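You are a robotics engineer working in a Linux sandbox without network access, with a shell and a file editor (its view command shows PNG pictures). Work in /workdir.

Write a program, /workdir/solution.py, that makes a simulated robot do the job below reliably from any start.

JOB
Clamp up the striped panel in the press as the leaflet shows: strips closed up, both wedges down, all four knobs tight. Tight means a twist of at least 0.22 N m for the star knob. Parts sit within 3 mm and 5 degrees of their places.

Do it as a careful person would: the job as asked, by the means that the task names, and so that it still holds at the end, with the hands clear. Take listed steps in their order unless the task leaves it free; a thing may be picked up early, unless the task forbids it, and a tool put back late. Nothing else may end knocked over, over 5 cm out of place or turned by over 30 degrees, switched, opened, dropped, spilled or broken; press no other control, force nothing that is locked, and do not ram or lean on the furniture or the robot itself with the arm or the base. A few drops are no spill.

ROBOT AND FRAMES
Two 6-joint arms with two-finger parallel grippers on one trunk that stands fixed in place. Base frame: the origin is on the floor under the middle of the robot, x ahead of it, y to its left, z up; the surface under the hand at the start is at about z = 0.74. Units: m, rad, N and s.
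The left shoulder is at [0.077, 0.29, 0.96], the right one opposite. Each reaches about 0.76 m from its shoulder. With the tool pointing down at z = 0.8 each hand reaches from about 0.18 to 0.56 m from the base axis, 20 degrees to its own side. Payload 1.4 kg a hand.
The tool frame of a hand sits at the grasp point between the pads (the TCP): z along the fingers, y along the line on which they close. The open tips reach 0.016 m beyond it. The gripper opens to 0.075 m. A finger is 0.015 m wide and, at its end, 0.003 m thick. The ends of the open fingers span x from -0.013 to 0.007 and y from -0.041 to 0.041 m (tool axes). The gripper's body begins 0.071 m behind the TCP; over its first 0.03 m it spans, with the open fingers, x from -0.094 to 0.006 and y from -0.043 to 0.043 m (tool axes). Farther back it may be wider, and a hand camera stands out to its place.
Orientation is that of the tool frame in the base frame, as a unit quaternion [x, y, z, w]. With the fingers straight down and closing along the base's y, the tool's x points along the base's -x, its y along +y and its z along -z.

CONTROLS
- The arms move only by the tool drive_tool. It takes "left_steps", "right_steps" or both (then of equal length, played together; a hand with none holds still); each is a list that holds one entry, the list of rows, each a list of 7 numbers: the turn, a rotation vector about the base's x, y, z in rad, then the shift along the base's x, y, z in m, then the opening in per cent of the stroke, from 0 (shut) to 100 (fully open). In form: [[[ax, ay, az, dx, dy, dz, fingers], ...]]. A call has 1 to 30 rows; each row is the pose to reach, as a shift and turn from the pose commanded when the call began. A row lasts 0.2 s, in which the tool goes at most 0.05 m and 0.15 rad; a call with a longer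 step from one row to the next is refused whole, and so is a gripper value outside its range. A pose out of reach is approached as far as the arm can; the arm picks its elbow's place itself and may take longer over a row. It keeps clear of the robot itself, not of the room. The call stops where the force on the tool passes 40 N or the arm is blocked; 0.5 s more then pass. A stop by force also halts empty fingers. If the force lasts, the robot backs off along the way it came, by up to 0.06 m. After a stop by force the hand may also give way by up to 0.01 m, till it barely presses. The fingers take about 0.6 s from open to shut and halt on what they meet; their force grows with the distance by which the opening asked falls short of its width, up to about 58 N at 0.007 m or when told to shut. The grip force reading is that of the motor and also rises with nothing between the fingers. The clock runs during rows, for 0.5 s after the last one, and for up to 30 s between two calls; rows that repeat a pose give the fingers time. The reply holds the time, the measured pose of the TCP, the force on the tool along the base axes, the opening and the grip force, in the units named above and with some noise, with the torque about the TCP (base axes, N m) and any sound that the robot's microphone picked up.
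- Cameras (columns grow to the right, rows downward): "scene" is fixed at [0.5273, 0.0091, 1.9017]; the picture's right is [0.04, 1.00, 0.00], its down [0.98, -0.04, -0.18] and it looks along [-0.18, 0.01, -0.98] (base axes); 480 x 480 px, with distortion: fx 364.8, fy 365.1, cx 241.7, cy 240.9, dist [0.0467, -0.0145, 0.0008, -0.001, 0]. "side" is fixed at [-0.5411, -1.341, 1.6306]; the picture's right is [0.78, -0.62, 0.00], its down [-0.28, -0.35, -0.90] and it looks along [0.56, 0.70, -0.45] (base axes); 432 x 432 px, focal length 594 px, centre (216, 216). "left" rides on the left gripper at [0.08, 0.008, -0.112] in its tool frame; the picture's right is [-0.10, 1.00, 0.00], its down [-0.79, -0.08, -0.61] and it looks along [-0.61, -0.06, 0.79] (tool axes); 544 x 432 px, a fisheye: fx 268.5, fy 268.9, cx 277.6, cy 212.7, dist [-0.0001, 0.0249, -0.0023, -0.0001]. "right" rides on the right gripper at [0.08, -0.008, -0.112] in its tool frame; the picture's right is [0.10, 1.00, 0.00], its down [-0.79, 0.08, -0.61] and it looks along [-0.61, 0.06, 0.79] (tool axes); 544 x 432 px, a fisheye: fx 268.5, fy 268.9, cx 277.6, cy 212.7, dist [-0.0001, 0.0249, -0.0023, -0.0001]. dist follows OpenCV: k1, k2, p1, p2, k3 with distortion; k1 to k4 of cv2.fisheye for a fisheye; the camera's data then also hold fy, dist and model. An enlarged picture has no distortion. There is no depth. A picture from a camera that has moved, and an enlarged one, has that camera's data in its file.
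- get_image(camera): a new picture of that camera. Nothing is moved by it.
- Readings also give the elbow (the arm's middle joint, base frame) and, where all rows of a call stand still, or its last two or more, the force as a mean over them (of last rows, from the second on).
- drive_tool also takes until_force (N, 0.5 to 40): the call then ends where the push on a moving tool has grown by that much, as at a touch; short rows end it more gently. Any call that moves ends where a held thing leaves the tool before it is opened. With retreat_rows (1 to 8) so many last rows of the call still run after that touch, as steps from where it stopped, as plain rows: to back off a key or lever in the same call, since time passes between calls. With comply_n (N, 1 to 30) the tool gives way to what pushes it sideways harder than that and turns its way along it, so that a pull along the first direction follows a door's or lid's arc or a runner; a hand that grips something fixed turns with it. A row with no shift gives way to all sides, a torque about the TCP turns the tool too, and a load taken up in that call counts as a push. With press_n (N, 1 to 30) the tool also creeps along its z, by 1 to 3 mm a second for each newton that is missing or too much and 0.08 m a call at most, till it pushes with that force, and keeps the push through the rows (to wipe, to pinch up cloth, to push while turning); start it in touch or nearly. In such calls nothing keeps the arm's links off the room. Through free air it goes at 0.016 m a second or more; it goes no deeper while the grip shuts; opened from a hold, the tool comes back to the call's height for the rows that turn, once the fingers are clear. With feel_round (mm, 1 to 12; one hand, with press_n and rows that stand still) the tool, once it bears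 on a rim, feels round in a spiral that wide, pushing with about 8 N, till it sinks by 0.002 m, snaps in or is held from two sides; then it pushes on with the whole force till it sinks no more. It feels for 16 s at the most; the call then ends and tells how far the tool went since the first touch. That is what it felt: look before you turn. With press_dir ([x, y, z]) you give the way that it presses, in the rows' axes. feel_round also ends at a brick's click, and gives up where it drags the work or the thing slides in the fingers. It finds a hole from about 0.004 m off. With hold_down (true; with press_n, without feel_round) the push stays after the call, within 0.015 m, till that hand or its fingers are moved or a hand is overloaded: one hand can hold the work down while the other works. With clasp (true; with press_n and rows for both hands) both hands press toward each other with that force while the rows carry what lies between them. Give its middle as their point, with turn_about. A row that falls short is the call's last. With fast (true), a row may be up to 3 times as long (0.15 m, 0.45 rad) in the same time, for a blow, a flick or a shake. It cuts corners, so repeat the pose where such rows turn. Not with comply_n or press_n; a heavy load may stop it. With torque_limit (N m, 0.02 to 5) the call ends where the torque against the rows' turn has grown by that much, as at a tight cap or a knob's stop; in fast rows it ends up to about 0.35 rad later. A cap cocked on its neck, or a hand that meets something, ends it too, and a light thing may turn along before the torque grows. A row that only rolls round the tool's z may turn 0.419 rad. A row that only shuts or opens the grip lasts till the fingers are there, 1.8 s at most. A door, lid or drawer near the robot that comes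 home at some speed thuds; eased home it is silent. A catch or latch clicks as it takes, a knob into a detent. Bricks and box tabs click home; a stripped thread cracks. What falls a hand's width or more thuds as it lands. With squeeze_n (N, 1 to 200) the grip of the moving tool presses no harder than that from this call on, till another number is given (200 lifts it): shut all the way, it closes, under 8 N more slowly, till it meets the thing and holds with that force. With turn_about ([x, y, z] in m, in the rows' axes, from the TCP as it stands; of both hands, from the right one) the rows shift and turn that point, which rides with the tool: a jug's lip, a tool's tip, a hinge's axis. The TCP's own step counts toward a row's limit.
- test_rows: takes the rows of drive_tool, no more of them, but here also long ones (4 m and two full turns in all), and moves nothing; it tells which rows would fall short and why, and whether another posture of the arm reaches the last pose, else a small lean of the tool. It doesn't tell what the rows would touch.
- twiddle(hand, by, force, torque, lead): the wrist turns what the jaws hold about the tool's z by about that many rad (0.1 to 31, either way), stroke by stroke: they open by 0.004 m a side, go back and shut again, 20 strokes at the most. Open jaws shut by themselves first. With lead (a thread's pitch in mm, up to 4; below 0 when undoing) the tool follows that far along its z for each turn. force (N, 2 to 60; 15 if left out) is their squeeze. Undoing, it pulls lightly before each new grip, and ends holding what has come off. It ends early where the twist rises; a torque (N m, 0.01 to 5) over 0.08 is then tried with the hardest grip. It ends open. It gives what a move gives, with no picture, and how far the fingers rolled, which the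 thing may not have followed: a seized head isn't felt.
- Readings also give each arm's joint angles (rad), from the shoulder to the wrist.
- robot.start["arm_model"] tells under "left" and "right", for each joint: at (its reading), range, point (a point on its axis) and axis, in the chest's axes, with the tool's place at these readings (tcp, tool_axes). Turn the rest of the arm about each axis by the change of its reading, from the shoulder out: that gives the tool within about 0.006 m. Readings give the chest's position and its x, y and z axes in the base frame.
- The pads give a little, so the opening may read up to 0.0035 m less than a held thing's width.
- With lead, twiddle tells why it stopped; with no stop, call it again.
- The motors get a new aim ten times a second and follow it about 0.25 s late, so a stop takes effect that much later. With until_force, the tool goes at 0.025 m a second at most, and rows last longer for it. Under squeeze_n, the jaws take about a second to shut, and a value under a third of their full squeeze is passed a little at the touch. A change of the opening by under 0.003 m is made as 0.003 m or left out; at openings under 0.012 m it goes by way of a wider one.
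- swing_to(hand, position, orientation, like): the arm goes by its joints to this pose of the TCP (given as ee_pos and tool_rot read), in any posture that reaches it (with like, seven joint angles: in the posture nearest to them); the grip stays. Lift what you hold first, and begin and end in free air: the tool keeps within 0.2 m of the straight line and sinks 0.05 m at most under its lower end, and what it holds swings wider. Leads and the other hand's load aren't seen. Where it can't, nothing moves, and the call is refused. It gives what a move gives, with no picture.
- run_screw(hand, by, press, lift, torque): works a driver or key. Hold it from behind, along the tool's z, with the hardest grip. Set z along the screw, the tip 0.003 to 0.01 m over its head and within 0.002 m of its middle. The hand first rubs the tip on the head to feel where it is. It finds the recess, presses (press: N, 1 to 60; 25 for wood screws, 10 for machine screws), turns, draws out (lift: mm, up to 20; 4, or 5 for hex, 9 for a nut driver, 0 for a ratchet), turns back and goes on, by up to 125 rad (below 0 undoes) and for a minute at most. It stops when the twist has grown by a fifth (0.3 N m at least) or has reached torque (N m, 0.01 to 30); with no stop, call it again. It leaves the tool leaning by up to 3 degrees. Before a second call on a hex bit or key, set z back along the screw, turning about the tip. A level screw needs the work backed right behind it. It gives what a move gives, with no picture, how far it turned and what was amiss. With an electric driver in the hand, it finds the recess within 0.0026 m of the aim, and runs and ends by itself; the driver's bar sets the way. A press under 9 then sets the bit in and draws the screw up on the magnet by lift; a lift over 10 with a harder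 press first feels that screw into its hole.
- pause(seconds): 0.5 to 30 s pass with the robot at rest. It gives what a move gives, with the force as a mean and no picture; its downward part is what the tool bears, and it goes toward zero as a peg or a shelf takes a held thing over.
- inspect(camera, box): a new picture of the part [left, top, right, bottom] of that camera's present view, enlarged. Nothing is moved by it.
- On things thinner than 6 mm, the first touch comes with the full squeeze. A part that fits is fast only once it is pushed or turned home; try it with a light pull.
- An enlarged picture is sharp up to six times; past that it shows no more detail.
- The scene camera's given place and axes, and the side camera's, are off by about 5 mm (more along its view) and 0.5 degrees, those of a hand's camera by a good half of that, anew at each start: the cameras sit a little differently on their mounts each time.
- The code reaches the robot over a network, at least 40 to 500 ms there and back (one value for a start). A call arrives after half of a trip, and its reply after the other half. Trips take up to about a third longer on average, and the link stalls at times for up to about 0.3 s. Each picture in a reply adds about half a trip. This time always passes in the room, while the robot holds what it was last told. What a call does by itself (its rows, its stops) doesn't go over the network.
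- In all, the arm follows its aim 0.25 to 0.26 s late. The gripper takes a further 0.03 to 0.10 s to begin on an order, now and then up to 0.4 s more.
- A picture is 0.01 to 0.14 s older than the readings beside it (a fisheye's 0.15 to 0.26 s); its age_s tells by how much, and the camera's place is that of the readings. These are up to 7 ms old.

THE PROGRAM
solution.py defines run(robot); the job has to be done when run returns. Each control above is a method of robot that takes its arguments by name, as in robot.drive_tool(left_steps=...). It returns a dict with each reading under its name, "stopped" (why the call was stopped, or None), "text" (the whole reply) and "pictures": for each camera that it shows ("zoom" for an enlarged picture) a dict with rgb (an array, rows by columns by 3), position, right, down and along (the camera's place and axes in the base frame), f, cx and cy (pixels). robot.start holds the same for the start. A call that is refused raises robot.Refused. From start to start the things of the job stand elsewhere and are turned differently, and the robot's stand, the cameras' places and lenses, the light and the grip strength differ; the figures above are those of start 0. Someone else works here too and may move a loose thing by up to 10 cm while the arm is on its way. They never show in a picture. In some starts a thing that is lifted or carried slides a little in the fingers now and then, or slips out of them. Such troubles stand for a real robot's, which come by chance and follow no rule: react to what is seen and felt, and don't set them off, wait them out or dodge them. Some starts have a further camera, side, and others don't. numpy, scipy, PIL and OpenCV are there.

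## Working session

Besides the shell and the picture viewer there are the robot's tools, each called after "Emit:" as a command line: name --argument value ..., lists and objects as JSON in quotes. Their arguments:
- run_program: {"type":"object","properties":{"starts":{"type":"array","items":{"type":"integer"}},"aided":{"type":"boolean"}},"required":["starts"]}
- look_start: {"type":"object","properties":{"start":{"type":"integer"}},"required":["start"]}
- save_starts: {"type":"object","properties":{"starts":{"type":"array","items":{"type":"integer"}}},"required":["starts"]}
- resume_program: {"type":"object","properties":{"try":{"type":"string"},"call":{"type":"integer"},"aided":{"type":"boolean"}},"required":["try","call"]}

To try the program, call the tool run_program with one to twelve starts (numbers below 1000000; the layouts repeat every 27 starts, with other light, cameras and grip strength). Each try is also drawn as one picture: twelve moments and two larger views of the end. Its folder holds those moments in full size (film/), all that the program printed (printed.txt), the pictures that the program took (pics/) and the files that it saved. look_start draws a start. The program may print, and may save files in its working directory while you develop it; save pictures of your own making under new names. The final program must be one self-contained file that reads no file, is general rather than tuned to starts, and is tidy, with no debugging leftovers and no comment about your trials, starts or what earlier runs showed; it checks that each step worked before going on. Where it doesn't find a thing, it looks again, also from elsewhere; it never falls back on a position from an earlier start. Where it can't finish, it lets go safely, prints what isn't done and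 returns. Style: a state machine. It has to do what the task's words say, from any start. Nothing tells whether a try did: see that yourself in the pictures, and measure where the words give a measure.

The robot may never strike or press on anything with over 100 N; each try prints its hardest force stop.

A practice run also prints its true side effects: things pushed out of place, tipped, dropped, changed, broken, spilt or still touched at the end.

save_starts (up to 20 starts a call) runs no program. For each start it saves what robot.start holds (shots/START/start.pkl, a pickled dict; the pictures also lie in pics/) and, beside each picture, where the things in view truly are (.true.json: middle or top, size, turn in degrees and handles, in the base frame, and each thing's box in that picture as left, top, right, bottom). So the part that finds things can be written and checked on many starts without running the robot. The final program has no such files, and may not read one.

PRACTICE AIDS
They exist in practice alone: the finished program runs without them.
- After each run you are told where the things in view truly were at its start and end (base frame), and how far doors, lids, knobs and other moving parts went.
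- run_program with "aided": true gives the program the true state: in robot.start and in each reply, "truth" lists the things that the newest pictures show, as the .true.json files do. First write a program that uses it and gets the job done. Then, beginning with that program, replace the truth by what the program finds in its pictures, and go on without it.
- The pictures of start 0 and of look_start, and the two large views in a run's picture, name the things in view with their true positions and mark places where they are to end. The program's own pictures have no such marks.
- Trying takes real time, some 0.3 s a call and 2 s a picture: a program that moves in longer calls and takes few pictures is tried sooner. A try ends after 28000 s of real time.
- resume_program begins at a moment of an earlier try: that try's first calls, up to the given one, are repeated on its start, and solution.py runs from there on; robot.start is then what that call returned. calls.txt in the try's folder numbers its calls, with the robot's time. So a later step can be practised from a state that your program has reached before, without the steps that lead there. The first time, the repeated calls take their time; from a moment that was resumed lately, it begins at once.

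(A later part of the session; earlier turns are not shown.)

Emit:
run_program --starts '[424,425,426,427,428,429,430,431,432,433,434,435]' --aided true

```text
start 424: the program ran to its end; ended at 567 s after 329 calls; force stops 0; side effects: none; picture: runs/063_start424/film.png
truly, at the start (base frame, m): wide ash strip middle [0.448, 0.239, 0.749], turned 3.0 degrees; narrow walnut strip middle [0.633, 0.31, 0.749], turned 2.0 degrees; narrow ash strip middle [0.471, -0.25, 0.749], turned 3.0 degrees; wide walnut strip middle [0.494, -0.316, 0.749], turned -1.0 degrees; narrow ash strip middle [0.482, 0.185, 0.749], turned 0.0 degrees; narrow walnut strip middle [0.516, 0.12, 0.749], turned -2.0 degrees; wide ash strip middle [0.42, 0.389, 0.749], turned -174.0 degrees; press wedge middle [0.587, -0.564, 0.763], turned 39.0 degrees; oak clamping bar middle [0.455, -0.388, 0.75], turned -84.0 degrees; press wedge middle [0.63, -0.26, 0.763], turned 14.0 degrees; oak clamping bar middle [0.501, -0.452, 0.75], turned -88.0 degrees; star knob middle [0.428, -0.572, 0.751], turned 99.0 degrees; star knob middle [0.352, -0.583, 0.751], turned 164.0 degrees; star knob middle [0.502, -0.549, 0.751], turned 69.0 degrees; star knob middle [0.757, -0.318, 0.751], turned 64.0 degrees; model divider middle [0.395, -0.673, 0.8], turned -90.0 degrees
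truly, at the end (base frame, m): wide ash strip middle [0.593, -0.07, 0.781], turned -90.0 degrees; narrow walnut strip middle [0.633, 0.31, 0.749], turned 2.0 degrees; narrow ash strip middle [0.471, -0.25, 0.749], turned 3.0 degrees; wide walnut strip middle [0.494, -0.316, 0.749], turned -1.0 degrees; narrow ash strip middle [0.482, 0.185, 0.749], turned 0.0 degrees; narrow walnut strip middle [0.46, -0.07, 0.781], turned -92.0 degrees; wide ash strip middle [0.482, 0.364, 0.749], turned -175.0 degrees; press wedge middle [0.587, -0.564, 0.763], turned 39.0 degrees; oak clamping bar middle [0.455, -0.388, 0.75], turned -84.0 degrees; press wedge middle [0.63, -0.26, 0.763], turned 14.0 degrees; oak clamping bar middle [0.501, -0.452, 0.75], turned -88.0 degrees; star knob middle [0.428, -0.572, 0.751], turned 99.0 degrees; star knob middle [0.352, -0.583, 0.751], turned 164.0 degrees; star knob middle [0.502, -0.549, 0.751], turned 69.0 degrees; star knob middle [0.757, -0.318, 0.751], turned 64.0 degrees; model divider middle [0.395, -0.673, 0.8], turned -90.0 degrees
recovering: a wide ash has been moved
recovering: a strip does not go down between the rails
recovering: the fingers missed the narrow walnut
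recovering: the fingers missed the narrow walnut
recovering: the fingers missed the narrow walnut
recovering: the fingers missed the narrow walnut
recovering: the fingers missed the narrow walnut
recovering: the fingers missed the narrow walnut
recovering: the fingers missed the narrow walnut
recovering: the fingers missed the narrow walnut
not done: laying the strips, setting the wedges, pushing the wedges down, laying the bars, putting on the knobs, tightening the knobs, the last check (the fingers missed the narrow walnut)

start 425: the program ran to its end; ended at 2494 s after 1225 calls; force stops 0; side effects: none; picture: runs/063_start425/film.png
truly, at the start (base frame, m): wide ash strip middle [0.454, 0.29, 0.749], turned -3.0 degrees; narrow walnut strip middle [0.403, 0.368, 0.749], turned -9.0 degrees; narrow ash strip middle [0.476, -0.201, 0.749], turned -1.0 degrees; wide walnut strip middle [0.458, -0.277, 0.749], turned -4.0 degrees; narrow ash strip middle [0.505, 0.229, 0.749], turned 1.0 degrees; narrow walnut strip middle [0.437, 0.165, 0.749], turned -4.0 degrees; wide ash strip middle [0.425, 0.421, 0.749], turned 179.0 degrees; press wedge middle [0.341, -0.151, 0.763], turned -168.0 degrees; oak clamping bar middle [0.53, -0.341, 0.75], turned -88.0 degrees; press wedge middle [0.691, -0.181, 0.763], turned -49.0 degrees; oak clamping bar middle [0.493, -0.401, 0.75], turned -92.0 degrees; star knob middle [0.636, -0.498, 0.751], turned -113.0 degrees; star knob middle [0.304, -0.338, 0.751], turned 177.0 degrees; star knob middle [0.385, -0.529, 0.751], turned -146.0 degrees; star knob middle [0.569, -0.509, 0.751], turned 47.0 degrees; model divider middle [0.395, -0.623, 0.8], turned -90.0 degrees
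truly, at the end (base frame, m): wide ash strip middle [0.605, -0.02, 0.781], turned -90.0 degrees; narrow walnut strip middle [0.477, -0.02, 0.781], turned -90.0 degrees; narrow ash strip middle [0.554, -0.02, 0.781], turned 90.0 degrees; wide walnut strip middle [0.527, -0.019, 0.781], turned 90.0 degrees; narrow ash strip middle [0.5, -0.02, 0.781], turned -90.0 degrees; narrow walnut strip middle [0.577, -0.02, 0.781], turned -90.0 degrees; wide ash strip middle [0.449, -0.021, 0.781], turned 90.0 degrees; press wedge middle [0.417, -0.119, 0.785], turned -90.0 degrees; oak clamping bar middle [0.516, -0.075, 0.8], turned -90.0 degrees; press wedge middle [0.417, 0.08, 0.784], turned -90.0 degrees; oak clamping bar middle [0.515, 0.036, 0.8], turned -90.0 degrees; star knob middle [0.636, -0.075, 0.821], turned -171.0 degrees; star knob middle [0.394, -0.075, 0.821], turned 172.0 degrees; star knob middle [0.394, 0.035, 0.821], turned 149.0 degrees; star knob middle [0.636, 0.035, 0.821], turned 28.0 degrees; model divider middle [0.395, -0.623, 0.8], turned -90.0 degrees
recovering: the fingers missed the wedge
done: strips closed up, wedges down, knobs tight at 0.51, 0.46, 0.69, 0.53 N m

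start 426: the program ran to its end; ended at 2412 s after 1310 calls; force stops 0; side effects: none; picture: runs/063_start426/film.png
truly, at the start (base frame, m): wide ash strip middle [0.41, 0.36, 0.749], turned 4.0 degrees; narrow walnut strip middle [0.395, 0.502, 0.749], turned -179.0 degrees; narrow ash strip middle [0.394, -0.166, 0.749], turned 1.0 degrees; wide walnut strip middle [0.44, -0.483, 0.749], turned -9.0 degrees; narrow ash strip middle [0.384, 0.297, 0.749], turned -2.0 degrees; narrow walnut strip middle [0.36, 0.229, 0.749], turned -6.0 degrees; wide ash strip middle [0.44, 0.443, 0.749], turned -178.0 degrees; press wedge middle [0.661, -0.312, 0.763], turned -98.0 degrees; oak clamping bar middle [0.39, -0.283, 0.75], turned -90.0 degrees; press wedge middle [0.609, -0.104, 0.763], turned 67.0 degrees; oak clamping bar middle [0.428, -0.329, 0.75], turned 90.0 degrees; star knob middle [0.251, -0.374, 0.751], turned -174.0 degrees; star knob middle [0.236, 0.037, 0.751], turned 164.0 degrees; star knob middle [0.531, -0.226, 0.751], turned 149.0 degrees; star knob middle [0.249, -0.499, 0.751], turned -109.0 degrees; model divider middle [0.295, -0.573, 0.8], turned -90.0 degrees
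truly, at the end (base frame, m): wide ash strip middle [0.504, 0.03, 0.781], turned -90.0 degrees; narrow walnut strip middle [0.376, 0.03, 0.781], turned 90.0 degrees; narrow ash strip middle [0.453, 0.03, 0.781], turned 90.0 degrees; wide walnut strip middle [0.426, 0.029, 0.781], turned 90.0 degrees; narrow ash strip middle [0.399, 0.029, 0.781], turned -90.0 degrees; narrow walnut strip middle [0.476, 0.03, 0.781], turned -90.0 degrees; wide ash strip middle [0.348, 0.029, 0.781], turned 90.0 degrees; press wedge middle [0.32, 0.13, 0.787], turned 90.0 degrees; oak clamping bar middle [0.415, -0.025, 0.8], turned -90.0 degrees; press wedge middle [0.317, -0.069, 0.785], turned -90.0 degrees; oak clamping bar middle [0.414, 0.085, 0.8], turned 90.0 degrees; star knob middle [0.294, -0.025, 0.821], turned -77.0 degrees; star knob middle [0.294, 0.085, 0.821], turned -93.0 degrees; star knob middle [0.536, -0.025, 0.821], turned 80.0 degrees; star knob middle [0.536, 0.085, 0.821], turned -24.0 degrees; model divider middle [0.295, -0.573, 0.8], turned -90.0 degrees
recovering: no way to bring a wedge to its place
done: strips closed up, wedges down, knobs tight at 0.61, 0.45, 0.61, 0.55 N m

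start 427: the program ran to its end; ended at 853 s after 614 calls; force stops 0; side effects: none; picture: runs/063_start427/film.png
truly, at the start (base frame, m): wide ash strip middle [0.396, 0.347, 0.749], turned 0.0 degrees; narrow walnut strip middle [0.444, 0.43, 0.749], turned -173.0 degrees; narrow ash strip middle [0.43, -0.162, 0.749], turned 7.0 degrees; wide walnut strip middle [0.436, -0.229, 0.749], turned -2.0 degrees; narrow ash strip middle [0.454, 0.292, 0.749], turned 1.0 degrees; narrow walnut strip middle [0.458, 0.222, 0.749], turned -5.0 degrees; wide ash strip middle [0.418, 0.482, 0.749], turned -174.0 degrees; press wedge middle [0.631, -0.181, 0.763], turned -93.0 degrees; oak clamping bar middle [0.415, -0.288, 0.75], turned -92.0 degrees; press wedge middle [0.645, -0.098, 0.763], turned 169.0 degrees; oak clamping bar middle [0.456, -0.37, 0.75], turned -97.0 degrees; star knob middle [0.276, -0.451, 0.751], turned 158.0 degrees; star knob middle [0.536, -0.44, 0.751], turned 94.0 degrees; star knob middle [0.668, -0.32, 0.751], turned -139.0 degrees; star knob middle [0.409, -0.508, 0.751], turned 91.0 degrees
truly, at the end (base frame, m): wide ash strip middle [0.554, 0.03, 0.781], turned -90.0 degrees; narrow walnut strip middle [0.426, 0.03, 0.781], turned 90.0 degrees; narrow ash strip middle [0.449, 0.03, 0.781], turned 90.0 degrees; wide walnut strip middle [0.476, 0.03, 0.781], turned 90.0 degrees; narrow ash strip middle [0.503, 0.03, 0.781], turned -90.0 degrees; narrow walnut strip middle [0.526, 0.03, 0.781], turned -90.0 degrees; wide ash strip middle [0.398, 0.029, 0.781], turned 90.0 degrees; press wedge middle [0.366, -0.068, 0.79], turned -90.0 degrees; oak clamping bar middle [0.415, -0.288, 0.75], turned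 -92.0 degrees; press wedge middle [0.38, 0.137, 0.8], turned 91.0 degrees; oak clamping bar middle [0.456, -0.37, 0.75], turned -97.0 degrees; star knob middle [0.276, -0.451, 0.751], turned 158.0 degrees; star knob middle [0.536, -0.44, 0.751], turned 94.0 degrees; star knob middle [0.668, -0.32, 0.751], turned -139.0 degrees; star knob middle [0.409, -0.508, 0.751], turned 91.0 degrees; model divider middle [0.345, -0.573, 0.8], turned -90.0 degrees
recovering: a wedge does not enter its slot
recovering: a wedge has been moved
recovering: the fingers missed the wedge
recovering: the fingers missed the wedge
recovering: the fingers missed the wedge
recovering: the fingers missed the wedge
recovering: the fingers missed the wedge
recovering: the fingers missed the wedge
recovering: the fingers missed the wedge
not done: setting the wedges, pushing the wedges down, laying the bars, putting on the knobs, tightening the knobs, the last check (the fingers missed the wedge)

start 428: the program ran to its end; ended at 2206 s after 1165 calls; force stops 0; side effects: none; picture: runs/063_start428/film.png
truly, at the start (base frame, m): wide ash strip middle [0.352, 0.34, 0.749], turned 1.0 degrees; narrow walnut strip middle [0.476, 0.423, 0.749], turned -159.0 degrees; narrow ash strip middle [0.391, -0.153, 0.749], turned 2.0 degrees; wide walnut strip middle [0.363, -0.219, 0.749], turned -1.0 degrees; narrow ash strip middle [0.383, 0.279, 0.749], turned 3.0 degrees; narrow walnut strip middle [0.358, 0.215, 0.749], turned -173.0 degrees; wide ash strip middle [0.342, 0.476, 0.749], turned -179.0 degrees; press wedge middle [0.662, -0.272, 0.763], turned 173.0 degrees; oak clamping bar middle [0.343, -0.268, 0.75], turned -89.0 degrees; press wedge middle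 [0.404, -0.454, 0.763], turned 38.0 degrees; oak clamping bar middle [0.382, -0.345, 0.75], turned -82.0 degrees; star knob middle [0.471, -0.492, 0.751], turned 62.0 degrees; star knob middle [0.253, -0.475, 0.751], turned 160.0 degrees; star knob middle [0.616, -0.205, 0.751], turned -75.0 degrees; star knob middle [0.576, -0.272, 0.751], turned 107.0 degrees; model divider middle [0.295, -0.573, 0.8], turned -90.0 degrees
truly, at the end (base frame, m): wide ash strip middle [0.505, 0.03, 0.781], turned -90.0 degrees; narrow walnut strip middle [0.477, 0.03, 0.781], turned 90.0 degrees; narrow ash strip middle [0.4, 0.03, 0.781], turned 90.0 degrees; wide walnut strip middle [0.427, 0.03, 0.781], turned 90.0 degrees; narrow ash strip middle [0.454, 0.03, 0.781], turned -90.0 degrees; narrow walnut strip middle [0.377, 0.031, 0.781], turned 90.0 degrees; wide ash strip middle [0.349, 0.029, 0.781], turned 90.0 degrees; press wedge middle [0.317, 0.132, 0.786], turned -90.0 degrees; oak clamping bar middle [0.415, 0.084, 0.8], turned -90.0 degrees; press wedge middle [0.317, -0.069, 0.785], turned -90.0 degrees; oak clamping bar middle [0.416, -0.025, 0.8], turned -90.0 degrees; star knob middle [0.294, 0.085, 0.821], turned 41.0 degrees; star knob middle [0.294, -0.025, 0.821], turned -151.0 degrees; star knob middle [0.536, 0.085, 0.821], turned -102.0 degrees; star knob middle [0.536, -0.025, 0.821], turned 58.0 degrees; model divider middle [0.295, -0.573, 0.8], turned -90.0 degrees
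done: strips closed up, wedges down, knobs tight at 0.88, 0.97, 0.68, 0.50 N m

start 429: the program ran to its end; ended at 2270 s after 1313 calls; force stops 0; side effects: none; picture: runs/063_start429/film.png
truly, at the start (base frame, m): wide ash strip middle [0.475, 0.296, 0.749], turned 0.0 degrees; narrow walnut strip middle [0.634, 0.43, 0.749], turned -125.0 degrees; narrow ash strip middle [0.489, -0.21, 0.749], turned 0.0 degrees; wide walnut strip middle [0.475, -0.271, 0.749], turned -1.0 degrees; narrow ash strip middle [0.482, 0.235, 0.749], turned 0.0 degrees; narrow walnut strip middle [0.324, -0.068, 0.749], turned 84.0 degrees; wide ash strip middle [0.475, 0.419, 0.749], turned -180.0 degrees; press wedge middle [0.549, -0.443, 0.763], turned 34.0 degrees; oak clamping bar middle [0.485, -0.336, 0.75], turned -90.0 degrees; press wedge middle [0.663, -0.432, 0.763], turned -96.0 degrees; oak clamping bar middle [0.485, -0.394, 0.75], turned -90.0 degrees; star knob middle [0.478, -0.552, 0.751], turned 81.0 degrees; star knob middle [0.367, -0.524, 0.751], turned -117.0 degrees; star knob middle [0.318, -0.253, 0.751], turned -17.0 degrees; star knob middle [0.681, -0.272, 0.751], turned -89.0 degrees; model divider middle [0.395, -0.623, 0.8], turned -90.0 degrees
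truly, at the end (base frame, m): wide ash strip middle [0.605, -0.02, 0.781], turned -90.0 degrees; narrow walnut strip middle [0.477, -0.02, 0.781], turned 90.0 degrees; narrow ash strip middle [0.554, -0.019, 0.781], turned 90.0 degrees; wide walnut strip middle [0.527, -0.021, 0.781], turned 90.0 degrees; narrow ash strip middle [0.5, -0.02, 0.781], turned -90.0 degrees; narrow walnut strip middle [0.577, -0.019, 0.781], turned 90.0 degrees; wide ash strip middle [0.449, -0.02, 0.781], turned 90.0 degrees; press wedge middle [0.417, 0.08, 0.784], turned -90.0 degrees; oak clamping bar middle [0.515, -0.075, 0.8], turned -90.0 degrees; press wedge middle [0.417, -0.119, 0.784], turned -90.0 degrees; oak clamping bar middle [0.514, 0.035, 0.8], turned -90.0 degrees; star knob middle [0.394, 0.035, 0.821], turned 73.0 degrees; star knob middle [0.394, -0.075, 0.821], turned -169.0 degrees; star knob middle [0.636, 0.035, 0.821], turned -78.0 degrees; star knob middle [0.636, -0.075, 0.821], turned -179.0 degrees; model divider middle [0.395, -0.623, 0.8], turned -90.0 degrees
done: strips closed up, wedges down, knobs tight at 0.56, 0.55, 0.43, 0.61 N m

start 430: the program ran to its end; ended at 2388 s after 1298 calls; force stops 0; side effects: none; picture: runs/063_start430/film.png
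truly, at the start (base frame, m): wide ash strip middle [0.481, 0.286, 0.749], turned -1.0 degrees; narrow walnut strip middle [0.629, 0.336, 0.749], turned 1.0 degrees; narrow ash strip middle [0.503, -0.202, 0.749], turned -3.0 degrees; wide walnut strip middle [0.531, -0.27, 0.749], turned 4.0 degrees; narrow ash strip middle [0.473, 0.229, 0.749], turned 3.0 degrees; narrow walnut strip middle [0.473, 0.164, 0.749], turned 2.0 degrees; wide ash strip middle [0.418, 0.43, 0.749], turned 176.0 degrees; press wedge middle [0.59, -0.459, 0.763], turned -13.0 degrees; oak clamping bar middle [0.463, -0.333, 0.75], turned -89.0 degrees; press wedge middle [0.754, -0.339, 0.763], turned -149.0 degrees; oak clamping bar middle [0.619, -0.54, 0.75], turned 100.0 degrees; star knob middle [0.323, -0.267, 0.751], turned 57.0 degrees; star knob middle [0.348, -0.436, 0.751], turned 35.0 degrees; star knob middle [0.457, -0.453, 0.751], turned 140.0 degrees; star knob middle [0.662, -0.44, 0.751], turned 99.0 degrees; model divider middle [0.395, -0.623, 0.8], turned -90.0 degrees
truly, at the end (base frame, m): wide ash strip middle [0.604, -0.02, 0.781], turned -90.0 degrees; narrow walnut strip middle [0.477, -0.019, 0.781], turned -90.0 degrees; narrow ash strip middle [0.554, -0.02, 0.781], turned 90.0 degrees; wide walnut strip middle [0.527, -0.021, 0.781], turned 90.0 degrees; narrow ash strip middle [0.5, -0.021, 0.781], turned -90.0 degrees; narrow walnut strip middle [0.577, -0.02, 0.781], turned -90.0 degrees; wide ash strip middle [0.449, -0.02, 0.781], turned 90.0 degrees; press wedge middle [0.417, -0.12, 0.785], turned -90.0 degrees; oak clamping bar middle [0.516, -0.074, 0.8], turned -90.0 degrees; press wedge middle [0.417, 0.08, 0.786], turned -90.0 degrees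; oak clamping bar middle [0.516, 0.036, 0.8], turned 90.0 degrees; star knob middle [0.636, 0.035, 0.821], turned 12.0 degrees; star knob middle [0.394, 0.035, 0.821], turned 30.0 degrees; star knob middle [0.394, -0.075, 0.821], turned -175.0 degrees; star knob middle [0.636, -0.075, 0.821], turned 59.0 degrees; model divider middle [0.395, -0.623, 0.8], turned -90.0 degrees
recovering: the narrow walnut is not where it was expected
done: strips closed up, wedges down, knobs tight at 0.52, 0.54, 0.97, 0.79 N m

start 431: the program ran to its end; ended at 2499 s after 1361 calls; force stops 0; side effects: none; picture: runs/063_start431/film.png
truly, at the start (base frame, m): wide ash strip middle [0.503, 0.347, 0.749], turned -1.0 degrees; narrow walnut strip middle [0.421, 0.406, 0.749], turned -176.0 degrees; narrow ash strip middle [0.47, -0.154, 0.749], turned 0.0 degrees; wide walnut strip middle [0.47, -0.226, 0.749], turned -3.0 degrees; narrow ash strip middle [0.497, 0.24, 0.749], turned 7.0 degrees; narrow walnut strip middle [0.329, 0.227, 0.749], turned -91.0 degrees; wide ash strip middle [0.498, 0.493, 0.749], turned 180.0 degrees; press wedge middle [0.66, -0.317, 0.763], turned 121.0 degrees; oak clamping bar middle [0.478, -0.291, 0.75], turned -94.0 degrees; press wedge middle [0.695, -0.075, 0.763], turned 95.0 degrees; oak clamping bar middle [0.485, -0.344, 0.75], turned -90.0 degrees; star knob middle [0.576, -0.403, 0.751], turned 105.0 degrees; star knob middle [0.64, -0.458, 0.751], turned -60.0 degrees; star knob middle [0.654, -0.253, 0.751], turned -25.0 degrees; star knob middle [0.358, -0.419, 0.751], turned 116.0 degrees; model divider middle [0.395, -0.573, 0.8], turned -90.0 degrees
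truly, at the end (base frame, m): wide ash strip middle [0.605, 0.03, 0.781], turned -90.0 degrees; narrow walnut strip middle [0.477, 0.03, 0.781], turned 90.0 degrees; narrow ash strip middle [0.5, 0.029, 0.781], turned 90.0 degrees; wide walnut strip middle [0.527, 0.029, 0.781], turned 90.0 degrees; narrow ash strip middle [0.554, 0.029, 0.781], turned -90.0 degrees; narrow walnut strip middle [0.577, 0.03, 0.781], turned -90.0 degrees; wide ash strip middle [0.449, 0.03, 0.781], turned 90.0 degrees; press wedge middle [0.417, -0.07, 0.784], turned -90.0 degrees; oak clamping bar middle [0.516, 0.086, 0.8], turned -90.0 degrees; press wedge middle [0.42, 0.13, 0.787], turned 90.0 degrees; oak clamping bar middle [0.515, -0.025, 0.8], turned -90.0 degrees; star knob middle [0.394, -0.025, 0.821], turned 137.0 degrees; star knob middle [0.394, 0.085, 0.821], turned -115.0 degrees; star knob middle [0.636, -0.025, 0.821], turned -104.0 degrees; star knob middle [0.636, 0.085, 0.821], turned 113.0 degrees; model divider middle [0.395, -0.573, 0.8], turned -90.0 degrees
recovering: a wide walnut has been moved
recovering: the wedge is not where it was expected
recovering: the wedge is not where it was expected
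recovering: the wedge is not where it was expected
not done: out of place is a wedge

start 432: the program ran to its end; ended at 2448 s after 1220 calls; force stops 0; side effects: none; picture: runs/063_start432/film.png
truly, at the start (base frame, m): wide ash strip middle [0.506, 0.344, 0.749], turned 11.0 degrees; narrow walnut strip middle [0.342, 0.349, 0.749], turned -162.0 degrees; narrow ash strip middle [0.47, -0.206, 0.749], turned -1.0 degrees; wide walnut strip middle [0.393, -0.263, 0.749], turned 3.0 degrees; narrow ash strip middle [0.452, 0.236, 0.749], turned -10.0 degrees; narrow walnut strip middle [0.419, 0.16, 0.749], turned 3.0 degrees; wide ash strip middle [0.425, 0.44, 0.749], turned 179.0 degrees; press wedge middle [0.621, -0.441, 0.763], turned -93.0 degrees; oak clamping bar middle [0.467, -0.337, 0.75], turned -96.0 degrees; press wedge middle [0.311, -0.138, 0.763], turned 19.0 degrees; oak clamping bar middle [0.435, -0.394, 0.75], turned -90.0 degrees; star knob middle [0.442, -0.487, 0.751], turned -8.0 degrees; star knob middle [0.629, -0.222, 0.751], turned -93.0 degrees; star knob middle [0.327, -0.513, 0.751], turned -93.0 degrees; star knob middle [0.286, -0.456, 0.751], turned 7.0 degrees; model divider middle [0.345, -0.623, 0.8], turned -90.0 degrees
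truly, at the end (base frame, m): wide ash strip middle [0.554, -0.019, 0.781], turned -90.0 degrees; narrow walnut strip middle [0.526, -0.019, 0.781], turned 90.0 degrees; narrow ash strip middle [0.503, -0.019, 0.781], turned 90.0 degrees; wide walnut strip middle [0.476, -0.02, 0.781], turned 90.0 degrees; narrow ash strip middle [0.449, -0.021, 0.781], turned -90.0 degrees; narrow walnut strip middle [0.426, -0.019, 0.781], turned -90.0 degrees; wide ash strip middle [0.398, -0.021, 0.781], turned 90.0 degrees; press wedge middle [0.367, -0.119, 0.786], turned -90.0 degrees; oak clamping bar middle [0.466, 0.036, 0.8], turned -90.0 degrees; press wedge middle [0.367, 0.082, 0.787], turned -90.0 degrees; oak clamping bar middle [0.466, -0.074, 0.8], turned -90.0 degrees; star knob middle [0.344, -0.075, 0.821], turned 46.0 degrees; star knob middle [0.344, 0.035, 0.821], turned -82.0 degrees; star knob middle [0.586, -0.075, 0.821], turned 170.0 degrees; star knob middle [0.586, 0.035, 0.821], turned 67.0 degrees; model divider middle [0.345, -0.623, 0.8], turned -90.0 degrees
recovering: the left arm stopped: stopped in row 6 (left hand): the held thing left the tool; the commanded pose is now the measured one
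recovering: the right arm stopped: stopped in row 7 (right hand): the held thing left the tool; the commanded pose is now the measured one
done: strips closed up, wedges down, knobs tight at 0.83, 0.59, 0.80, 0.43 N m

start 433: the program ran to its end; ended at 2314 s after 1278 calls; force stops 0; side effects: none; picture: runs/063_start433/film.png
truly, at the start (base frame, m): wide ash strip middle [0.425, 0.296, 0.749], turned 0.0 degrees; narrow walnut strip middle [0.519, 0.476, 0.749], turned -21.0 degrees; narrow ash strip middle [0.439, -0.21, 0.749], turned 0.0 degrees; wide walnut strip middle [0.425, -0.271, 0.749], turned -1.0 degrees; narrow ash strip middle [0.432, 0.235, 0.749], turned 0.0 degrees; narrow walnut strip middle [0.536, 0.139, 0.749], turned -1.0 degrees; wide ash strip middle [0.425, 0.419, 0.749], turned -180.0 degrees; press wedge middle [0.462, -0.444, 0.763], turned 127.0 degrees; oak clamping bar middle [0.435, -0.336, 0.75], turned -90.0 degrees; press wedge middle [0.604, -0.327, 0.763], turned -109.0 degrees; oak clamping bar middle [0.435, -0.394, 0.75], turned -90.0 degrees; star knob middle [0.283, -0.495, 0.751], turned 73.0 degrees; star knob middle [0.458, -0.523, 0.751], turned -1.0 degrees; star knob middle [0.567, -0.481, 0.751], turned 94.0 degrees; star knob middle [0.375, -0.463, 0.751], turned -10.0 degrees; model divider middle [0.345, -0.623, 0.8], turned -90.0 degrees
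truly, at the end (base frame, m): wide ash strip middle [0.555, -0.019, 0.781], turned -90.0 degrees; narrow walnut strip middle [0.527, -0.02, 0.781], turned -90.0 degrees; narrow ash strip middle [0.504, -0.02, 0.781], turned 90.0 degrees; wide walnut strip middle [0.477, -0.02, 0.781], turned 90.0 degrees; narrow ash strip middle [0.45, -0.02, 0.781], turned -90.0 degrees; narrow walnut strip middle [0.427, -0.019, 0.781], turned -90.0 degrees; wide ash strip middle [0.399, -0.02, 0.781], turned 90.0 degrees; press wedge middle [0.367, 0.081, 0.786], turned -90.0 degrees; oak clamping bar middle [0.465, -0.074, 0.8], turned -90.0 degrees; press wedge middle [0.367, -0.121, 0.785], turned -90.0 degrees; oak clamping bar middle [0.466, 0.035, 0.8], turned -90.0 degrees; star knob middle [0.586, -0.075, 0.821], turned 148.0 degrees; star knob middle [0.344, -0.075, 0.821], turned 46.0 degrees; star knob middle [0.344, 0.035, 0.821], turned 72.0 degrees; star knob middle [0.586, 0.035, 0.821], turned -87.0 degrees; model divider middle [0.345, -0.623, 0.8], turned -90.0 degrees
recovering: the right arm stopped: stopped in row 3 (right hand): the held thing left the tool; the commanded pose is now the measured one
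done: strips closed up, wedges down, knobs tight at 0.67, 0.64, 0.92, 0.90 N m

start 434: the program ran to its end; ended at 2323 s after 1127 calls; force stops 0; side effects: none; picture: runs/063_start434/film.png
truly, at the start (base frame, m): wide ash strip middle [0.427, 0.334, 0.749], turned -7.0 degrees; narrow walnut strip middle [0.217, 0.394, 0.749], turned 92.0 degrees; narrow ash strip middle [0.351, -0.216, 0.749], turned 5.0 degrees; wide walnut strip middle [0.46, -0.285, 0.749], turned 1.0 degrees; narrow ash strip middle [0.378, 0.246, 0.749], turned -4.0 degrees; narrow walnut strip middle [0.475, 0.172, 0.749], turned -6.0 degrees; wide ash strip middle [0.468, 0.44, 0.749], turned 178.0 degrees; press wedge middle [0.556, -0.213, 0.763], turned 5.0 degrees; oak clamping bar middle [0.357, -0.341, 0.75], turned -93.0 degrees; press wedge middle [0.613, -0.387, 0.763], turned -123.0 degrees; oak clamping bar middle [0.385, -0.394, 0.75], turned -90.0 degrees; star knob middle [0.402, -0.547, 0.751], turned -28.0 degrees; star knob middle [0.367, -0.466, 0.751], turned 111.0 degrees; star knob middle [0.265, -0.526, 0.751], turned -79.0 degrees; star knob middle [0.607, -0.455, 0.751], turned 117.0 degrees; model divider middle [0.295, -0.623, 0.8], turned -90.0 degrees
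truly, at the end (base frame, m): wide ash strip middle [0.504, -0.02, 0.781], turned -90.0 degrees; narrow walnut strip middle [0.376, -0.02, 0.781], turned -90.0 degrees; narrow ash strip middle [0.453, -0.019, 0.781], turned 90.0 degrees; wide walnut strip middle [0.426, -0.02, 0.781], turned 90.0 degrees; narrow ash strip middle [0.399, -0.02, 0.781], turned -90.0 degrees; narrow walnut strip middle [0.476, -0.019, 0.781], turned -90.0 degrees; wide ash strip middle [0.348, -0.02, 0.781], turned 90.0 degrees; press wedge middle [0.317, -0.119, 0.785], turned -90.0 degrees; oak clamping bar middle [0.416, 0.035, 0.8], turned -90.0 degrees; press wedge middle [0.317, 0.08, 0.787], turned -90.0 degrees; oak clamping bar middle [0.416, -0.074, 0.8], turned -90.0 degrees; star knob middle [0.536, 0.035, 0.821], turned 19.0 degrees; star knob middle [0.536, -0.075, 0.821], turned 154.0 degrees; star knob middle [0.294, -0.075, 0.821], turned -29.0 degrees; star knob middle [0.294, 0.035, 0.821], turned 153.0 degrees; model divider middle [0.295, -0.623, 0.8], turned -90.0 degrees
done: strips closed up, wedges down, knobs tight at 0.71, 0.71, 0.81, 0.41 N m

start 435: the program ran to its end; ended at 2291 s after 1299 calls; force stops 0; side effects: none; picture: runs/063_start435/film.png
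truly, at the start (base frame, m): wide ash strip middle [0.475, 0.296, 0.749], turned 0.0 degrees; narrow walnut strip middle [0.465, 0.482, 0.749], turned 175.0 degrees; narrow ash strip middle [0.489, -0.21, 0.749], turned 0.0 degrees; wide walnut strip middle [0.475, -0.271, 0.749], turned -1.0 degrees; narrow ash strip middle [0.482, 0.235, 0.749], turned 0.0 degrees; narrow walnut strip middle [0.45, 0.16, 0.749], turned -1.0 degrees; wide ash strip middle [0.475, 0.419, 0.749], turned -180.0 degrees; press wedge middle [0.706, -0.332, 0.763], turned 164.0 degrees; oak clamping bar middle [0.485, -0.336, 0.75], turned -90.0 degrees; press wedge middle [0.635, -0.465, 0.763], turned -31.0 degrees; oak clamping bar middle [0.485, -0.394, 0.75], turned -90.0 degrees; star knob middle [0.314, -0.353, 0.751], turned 82.0 degrees; star knob middle [0.422, -0.491, 0.751], turned -149.0 degrees; star knob middle [0.334, -0.455, 0.751], turned -92.0 degrees; star knob middle [0.692, -0.403, 0.751], turned -127.0 degrees; model divider middle [0.395, -0.623, 0.8], turned -90.0 degrees
truly, at the end (base frame, m): wide ash strip middle [0.605, -0.02, 0.781], turned -90.0 degrees; narrow walnut strip middle [0.477, -0.02, 0.781], turned 90.0 degrees; narrow ash strip middle [0.554, -0.02, 0.781], turned 90.0 degrees; wide walnut strip middle [0.527, -0.021, 0.781], turned 90.0 degrees; narrow ash strip middle [0.5, -0.021, 0.781], turned -90.0 degrees; narrow walnut strip middle [0.577, -0.02, 0.781], turned -90.0 degrees; wide ash strip middle [0.449, -0.02, 0.781], turned 90.0 degrees; press wedge middle [0.417, 0.08, 0.784], turned -90.0 degrees; oak clamping bar middle [0.516, 0.036, 0.8], turned -90.0 degrees; press wedge middle [0.417, -0.12, 0.785], turned -90.0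 degrees; oak clamping bar middle [0.514, -0.075, 0.8], turned -90.0 degrees; star knob middle [0.394, 0.035, 0.821], turned -35.0 degrees; star knob middle [0.636, -0.075, 0.821], turned -167.0 degrees; star knob middle [0.394, -0.075, 0.821], turned -60.0 degrees; star knob middle [0.636, 0.035, 0.821], turned 174.0 degrees; model divider middle [0.395, -0.623, 0.8], turned -90.0 degrees
recovering: a wide walnut has been moved
recovering: the left arm stopped: stopped in row 3 (left hand): the held thing left the tool; the commanded pose is now the measured one
done: strips closed up, wedges down, knobs tight at 0.52, 0.57, 0.80, 0.65 N m
```

```bash
cd /workdir; python tmp/w4.py 063 | cut -c1-150; echo; grep -vE "guess|^move|still|^CALL|^look" runs/063_start426/notes.txt | awk '/SET_WEDGE/{f=1} /SET_BAR/{f=0} f' | cut -c1-200
```

```text
runs/063_start424/notes.txt skip 0 0
063_start425 R slack 2.6 exp 59 z [54, 46, 46, 45] lost 0.8 straighten 0 miss 2 in [[-101.2, -99.6, 41.9]]
063_start425 L slack 1.7 exp 53 z [47, 45, 45, 44] lost 0.9 straighten 0 miss 1 in [[-100.1, 100.4, 40.8]]
063_start426 R slack 2.6 exp 59 z [54, 46, 46, 45] lost 0.8 straighten 0 miss 4 in [[-100.7, -98.9, 39.4]]
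063_start426 L slack 2.6 exp 59 z [54, 48, 48, 47] lost 0.8 straighten 0 miss 5 in [[-100.7, 100.3, 38.5]]
runs/063_start427/notes.txt skip 1 0
063_start428 R slack 2.8 exp 60 z [55, 46, 46, 45] lost 0.8 straighten 0 miss 4 in [[-101.6, -98.9, 40.8]]
063_start428 L slack 2.8 exp 60 z [54, 47, 47, 46] lost 1.0 straighten 0 miss 1 in [[-100.4, 101.6, 40.2]]
063_start429 R slack 3.4 exp 64 z [58, 45, 45, 44] lost 0.9 straighten 2 miss 2 in [[-100.5, -98.6, 39.4]]
063_start429 L slack 3.3 exp 63 z [59, 45, 45, 44] lost 0.7 straighten 0 miss 6 in [[-101.8, 100.3, 46.8], [-99.1, 101.3, 41.2]]
063_start430 R slack 2.7 exp 60 z [48, 46, 46, 45] lost 1.8 straighten 1 miss 5 in [[-102.7, -101.0, 39.6]]
063_start430 L slack 3.0 exp 62 z [56, 46, 46, 46] lost 0.9 straighten 1 miss 3 in [[-102.1, 100.4, 40.1]]
063_start431 R slack 3.1 exp 62 z [56, 49, 49, 49, 45, 45, 44] lost 1.0 straighten 0 miss 2 in [[-101.1, -99.9, 39.5]]
063_start431 L slack 3.1 exp 62 z [57, 55, 55, 55, 49, 49, 47] lost 0.8 straighten 0 miss 8 in [[-99.2, 103.3, 46.6], [-100.0, 102.2, 47.5], [-98.4, 1
063_start432 R slack 2.5 exp 58 z [50, 47, 47, 47, 46] lost 1.3 straighten 1 miss 2 in [[-100.4, -99.1, 39.3]]
063_start432 L slack 2.7 exp 60 z [55, 47, 47, 47, 47] lost 0.7 straighten 0 miss 3 in [[-100.4, 100.0, 39.5]]
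063_start433 R slack 2.9 exp 61 z [55, 45, 45, 45, 45] lost 0.9 straighten 1 miss 1 in [[-100.8, -101.0, 41.9]]
063_start433 L slack 2.8 exp 61 z [54, 46, 46, 46, 46] lost 1.0 straighten 0 miss 1 in [[-101.2, 101.4, 42.3]]
063_start434 R slack 3.5 exp 65 z [59, 46, 46, 45] lost 0.9 straighten 0 miss 1 in [[-101.0, -100.0, 39.8]]
063_start434 L slack 3.0 exp 62 z [56, 47, 47, 47] lost 0.9 straighten 0 miss 3 in [[-101.6, 100.0, 38.7]]
063_start435 R slack 2.4 exp 58 z [53, 46, 46, 45] lost 0.7 straighten 0 miss 3 in [[-100.2, -99.8, 39.6]]
063_start435 L slack 3.3 exp 63 z [59, 45, 45, 44] lost 0.7 straighten 0 miss 4 in [[-100.7, 101.2, 39.6]]
side 0 straighten 0 n 6 lost 0.83 sunk 0
side 0 straighten 1 n 3 lost 1.34 sunk 0
side 0 straighten 2 n 1 lost 0.91 sunk 0
side 1 straighten 0 n 9 lost 0.83 sunk 0
side 1 straighten 1 n 1 lost 0.91 sunk 0

STATE SET_WEDGE 282 449.0
FETCH wedge right lean 0.45  cost 3.8271 0 [ 0.66 -0.31  0.74] 0.0 direct
  pic 65
pick wedge seen off [ 6.62 -1.32  0.    0.    0.   17.28] 0.91
FETCH wedge right lean 0.6  cost 0.339 0 [ 0.66 -0.31  0.74] 0.0 (array([ 0.62, -0.3 ,  0.74]), 0.0)
  pic 66
pick wedge seen off [ -6.36  -0.06   0.     0.     0.   -29.84] 0.87
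FETCH wedge right lean 0.45  cost 3.8756 0 [ 0.66 -0.31  0.74] 0.0 direct
ANCHOR
  pic 67
pick wedge seen off [10.21  0.49  0.    0.    0.   22.38] 0.79
FETCH wedge right lean 0.6  cost 0.4208 0 [ 0.67 -0.31  0.74] 0.0 (array([ 0.62, -0.3 ,  0.74]), 0.0)
  pic 68
pick wedge seen off [-10.69  -0.12   0.     0.     0.   -23.55] 0.78
FETCH wedge right lean 0.45  cost 3.49 0 [ 0.66 -0.31  0.74] 0.0 direct
  pic 69
pick wedge seen off [ 9.06  0.16  0.    0.    0.   14.55] 0.88
FETCH wedge right lean 0.6  cost 0.3835 0 [ 0.67 -0.31  0.74] 0.0 (array([ 0.62, -0.3 ,  0.74]), 0.0)
ANCHOR
  pic 70
pick wedge seen off [-8.03 -0.15  0.    0.    0.   -5.9 ] 0.85
FETCH wedge right lean 0.45  cost 4.0817 0 [ 0.66 -0.31  0.74] 0.0 direct
  pic 71
pick wedge seen off [ 8.62  0.03  0.    0.    0.   21.51] 0.84
FETCH wedge right lean 0.6  cost 0.39 0 [ 0.67 -0.31  0.74] 0.0 (array([ 0.62, -0.3 ,  0.74]), 0.0)
ANCHOR
  pic 72
pick wedge seen off [ -8.35  -0.17   0.     0.     0.   -25.03] 0.95
FETCH wedge right lean 0.45  cost 4.2709 0 [ 0.66 -0.31  0.74] 0.0 direct
  pic 73
pick wedge seen off [ 7.79  0.59  0.    0.    0.   30.22] 0.98
FETCH wedge right lean 0.6  cost 0.3753 0 [ 0.67 -0.31  0.74] 0.0 (array([ 0.62, -0.3 ,  0.74]), 0.0)
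  pic 74
pick wedge seen off [ -8.07  -0.22   0.     0.     0.   -34.12] 0.85
FETCH wedge right lean 0.45  cost 4.1443 0 [ 0.66 -0.31  0.74] 0.0 direct
  pic 75
pick wedge seen off [ 7.44  0.03  0.    0.    0.   32.77] 0.85
FETCH wedge right lean 0.6  cost 0.3608 0 [ 0.66 -0.31  0.74] 0.0 (array([ 0.62, -0.3 ,  0.74]), 0.0)
ANCHOR
  pic 76
pick wedge seen off [ -6.99  -0.45   0.     0.     0.   -14.35] 0.89
TROUBLE no way to bring a wedge to its place
STATE RECOVER 340 532.9
STATE SURVEY 343 534.9
SURVEY [('press', 0), ('leaflet', 0), ('bar', 2.0), ('bar', 2.0), ('knob', 1.8), ('knob', 1.8), ('knob', 1.8), ('knob', 1.6), ('wedge', 1.9), ('wedge', 1.8), ('stranger', 0), ('stranger', 0)]
MISSING [] 
STATE SET_WEDGE 354 541.9
FETCH wedge right lean 0.45  cost 3.6043 0 [ 0.66 -0.31  0.74] 0.0 direct
  pic 77
pick wedge seen off [   14.19    -1.27     0.      -0.      -0.   -3108.8 ] 0.82
FETCH wedge right lean 0.6  cost 0.4316 0 [ 0.61 -0.1   0.74] 0.0 (array([ 0.52, -0.15,  0.74]), 0.0)
  pic 78
pick wedge seen off [ 0.9  -0.5   0.    0.    0.   -5.81] 0.76
gripped wedge 0.0292 0.03 off [ 0.34 -0.2   2.39]
  pic 79
  grasp change [ 0.96 -0.1  -1.39 -1.24 24.98 -6.27]
  pic 80
  grasp change [ 0.05 -0.01 -0.12 -0.03 -2.44 -0.75]
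FETCH wedge right lean 0.15  cost 1.6925 0 [ 0.52 -0.15  0.74] 0.0 direct
  pic 81
pick wedge seen off [ 0.52  0.37  0.   -0.    0.   22.36] 0.94
gripped wedge 0.029 0.03 off [-0.5  -0.49 -0.1 ]
  pic 82
  grasp change [-0.29 -0.07 -1.09  6.93 -5.28  8.04]
  pic 83
  grasp change [-0.13  0.    0.25  0.28  0.72  1.56]
  pic 84
  grasp change [ 0.1  -0.04 -0.18  0.74  0.1   0.01]
  wedge miss [ 0.03 -1.1  -0.  ] [ 1.56  3.09  0.15 -5.83]
  pic 85
  grasp change [ 0.04 -0.02 -0.04  0.24  0.13  0.18]
  wedge miss [-1.15  1.37 -0.  ] [ 0.9   1.19 -3.84  1.21]
  pic 86
  grasp change [-0.   -0.    0.03 -0.07  0.32  0.16]
  wedge miss [ 1.59 -1.07 -0.  ] [ 0.97  0.73 -0.21 -1.59]
  pic 87
  grasp change [ 0.04 -0.01 -0.05  0.07  0.4  -0.03]
  wedge miss [-0.85  0.26 -0.  ] [ 0.64  0.96  0.36 -0.11]
  pic 88
  grasp change [ 0.1   0.01 -0.02 -0.72  1.51  0.11]
  wedge in [-100.73  -98.9    39.38]
  pic 89
SITS wedge [-0.2, 0.2, -0.0, 12.6, -0.9, -0.5]
SITS wedge [-0.2, 0.2, -0.0, 12.6, -0.9, -0.5]
STATE SET_WEDGE 420 638.9
FETCH wedge right lean 0.6  cost 0.4645 0 [ 0.67 -0.31  0.74] 0.0 (array([ 0.37, -0.15,  0.74]), 0.0)
  pic 90
pick wedge seen off [ -6.49   0.13   0.     0.     0.   -35.89] 0.5
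FETCH wedge right lean 0.6  cost 0.3337 0 [ 0.66 -0.31  0.74] 0.0 (array([ 0.37, -0.15,  0.74]), 0.0)
ANCHOR
  pic 91
pick wedge seen off [ -5.02   0.1    0.     0.     0.   -15.27] 0.63
FETCH wedge right lean 0.6  cost 0.2375 0 [ 0.66 -0.31  0.74] 0.0 (array([ 0.37, -0.15,  0.74]), 0.0)
  pic 92
pick wedge seen off [-1.69  0.1   0.    0.    0.    6.08] 0.53
gripped wedge 0.029 0.03 off [ 1.03 -0.41  0.64]
  pic 93
  grasp change [  -5.55   -0.12    0.99   12.83 -127.02    3.45]
  pic 94
  grasp change [ 0.07 -0.07 -0.46  0.6  -6.68 -0.25]
FETCH wedge left lean 0.45  cost 0.341 0 [ 0.37 -0.15  0.74] 0.0 direct
  any rest wedge 0.75 0.4032
  pic 95
pick wedge seen off [ 0.16 -1.3   0.   -0.    0.    5.03] 0.58
gripped wedge 0.0292 0.03 off [ 0.58 -0.97  2.99]
  retry wedge 0.5053 0.0632
  pic 96
  grasp change [  0.99  -0.24  -1.96   4.94 134.55  -1.56]
  pic 97
  grasp change [ 0.32  0.02  0.28 -0.76 11.74 -0.07]
  pic 98
  grasp change [-0.28 -0.03  0.14  0.54 -4.88  0.08]
  wedge miss [-1.8   1.52 -0.  ] [ 1.5  -7.1  -4.3   2.58]
  pic 99
  grasp change [-0.05 -0.02  0.03  0.7  -0.86 -0.07]
  wedge miss [-0.54 -1.3  -0.  ] [ 2.22 -1.23 -7.25  4.83]
  pic 100
  grasp change [ 0.08  0.02 -0.02 -0.48  1.8   0.14]
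  wedge miss [ 2.48 -0.97 -0.  ] [ 0.51 -4.51 -3.64  1.87]
  pic 101
  grasp change [ 0.21  0.03 -0.06 -0.98  4.55  0.05]
  wedge miss [-1.4   1.69 -0.  ] [ 1.93 -3.52 -7.16 -0.96]
  pic 102
  grasp change [ 0.04 -0.01  0.04  0.1   1.89 -0.13]
  wedge miss [-1.02 -1.31 -0.  ] [ 1.81 -4.42 -8.54  2.38]
  pic 103
  grasp change [-0.07 -0.01  0.01  0.3  -1.74 -0.08]
  wedge in [-100.73  100.33   38.48]
  pic 104
SITS wedge [-0.0, 0.2, 0.0, -7.5, -0.1, 0.1]
SITS wedge [-0.0, 0.2, 0.0, -7.5, -0.1, 0.1]
STATE DRIVE_WEDGES 500 748.1
TRUTH  st[88,-1,41] st[60,0,41] st[37,0,41] st[10,-1,41] st[-17,-1,41] st[-40,1,41] st[-68,-1,41] we[-96,100,54] we[-99,-99,54]
  pic 105
  retry wedge 0.3563 0.134
  pic 106
  tap -1.0 -> 7.917 [-100.08  -99.43]
  retry wedge 0.5059 0.1615
  pic 107
  tap 1.0 -> 6.489 [-99.79 -99.62]
  retry wedge 0.6145 0.2493
  pic 108
  tap 2.9467 -> 3.0291 [-99.19 -99.25]
  retry wedge 0.4878 0.1839
  pic 109
  pic 110
  tap -1.0 -> 6.2078 [-99.82 100.26]
  pic 111
  tap 0.8623 -> 4.4908 [-99.61 100.19]
  pic 112
  retry wedge 0.4151 0.1277
  pic 113
  tap -1.0 -> 2.3327 [ -99.1  -100.19]
  retry wedge 0.6509 0.2164
  pic 114
  tap -0.3 -> 0.8401 [-98.99 -99.49]
  pic 115
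  retry wedge 0.4568 0.21
  pic 116
  tap -1.0 -> 3.5239 [-99.55 100.23]
  pic 117
  tap 0.0572 -> 3.3914 [-99.56 100.27]
  retry wedge 0.4875 0.2179
  pic 118
  tap 1.0746 -> 2.5005 [-99.4  100.18]
  pic 119
  tap 1.8248 -> -0.5894 [-99.   100.12]
```

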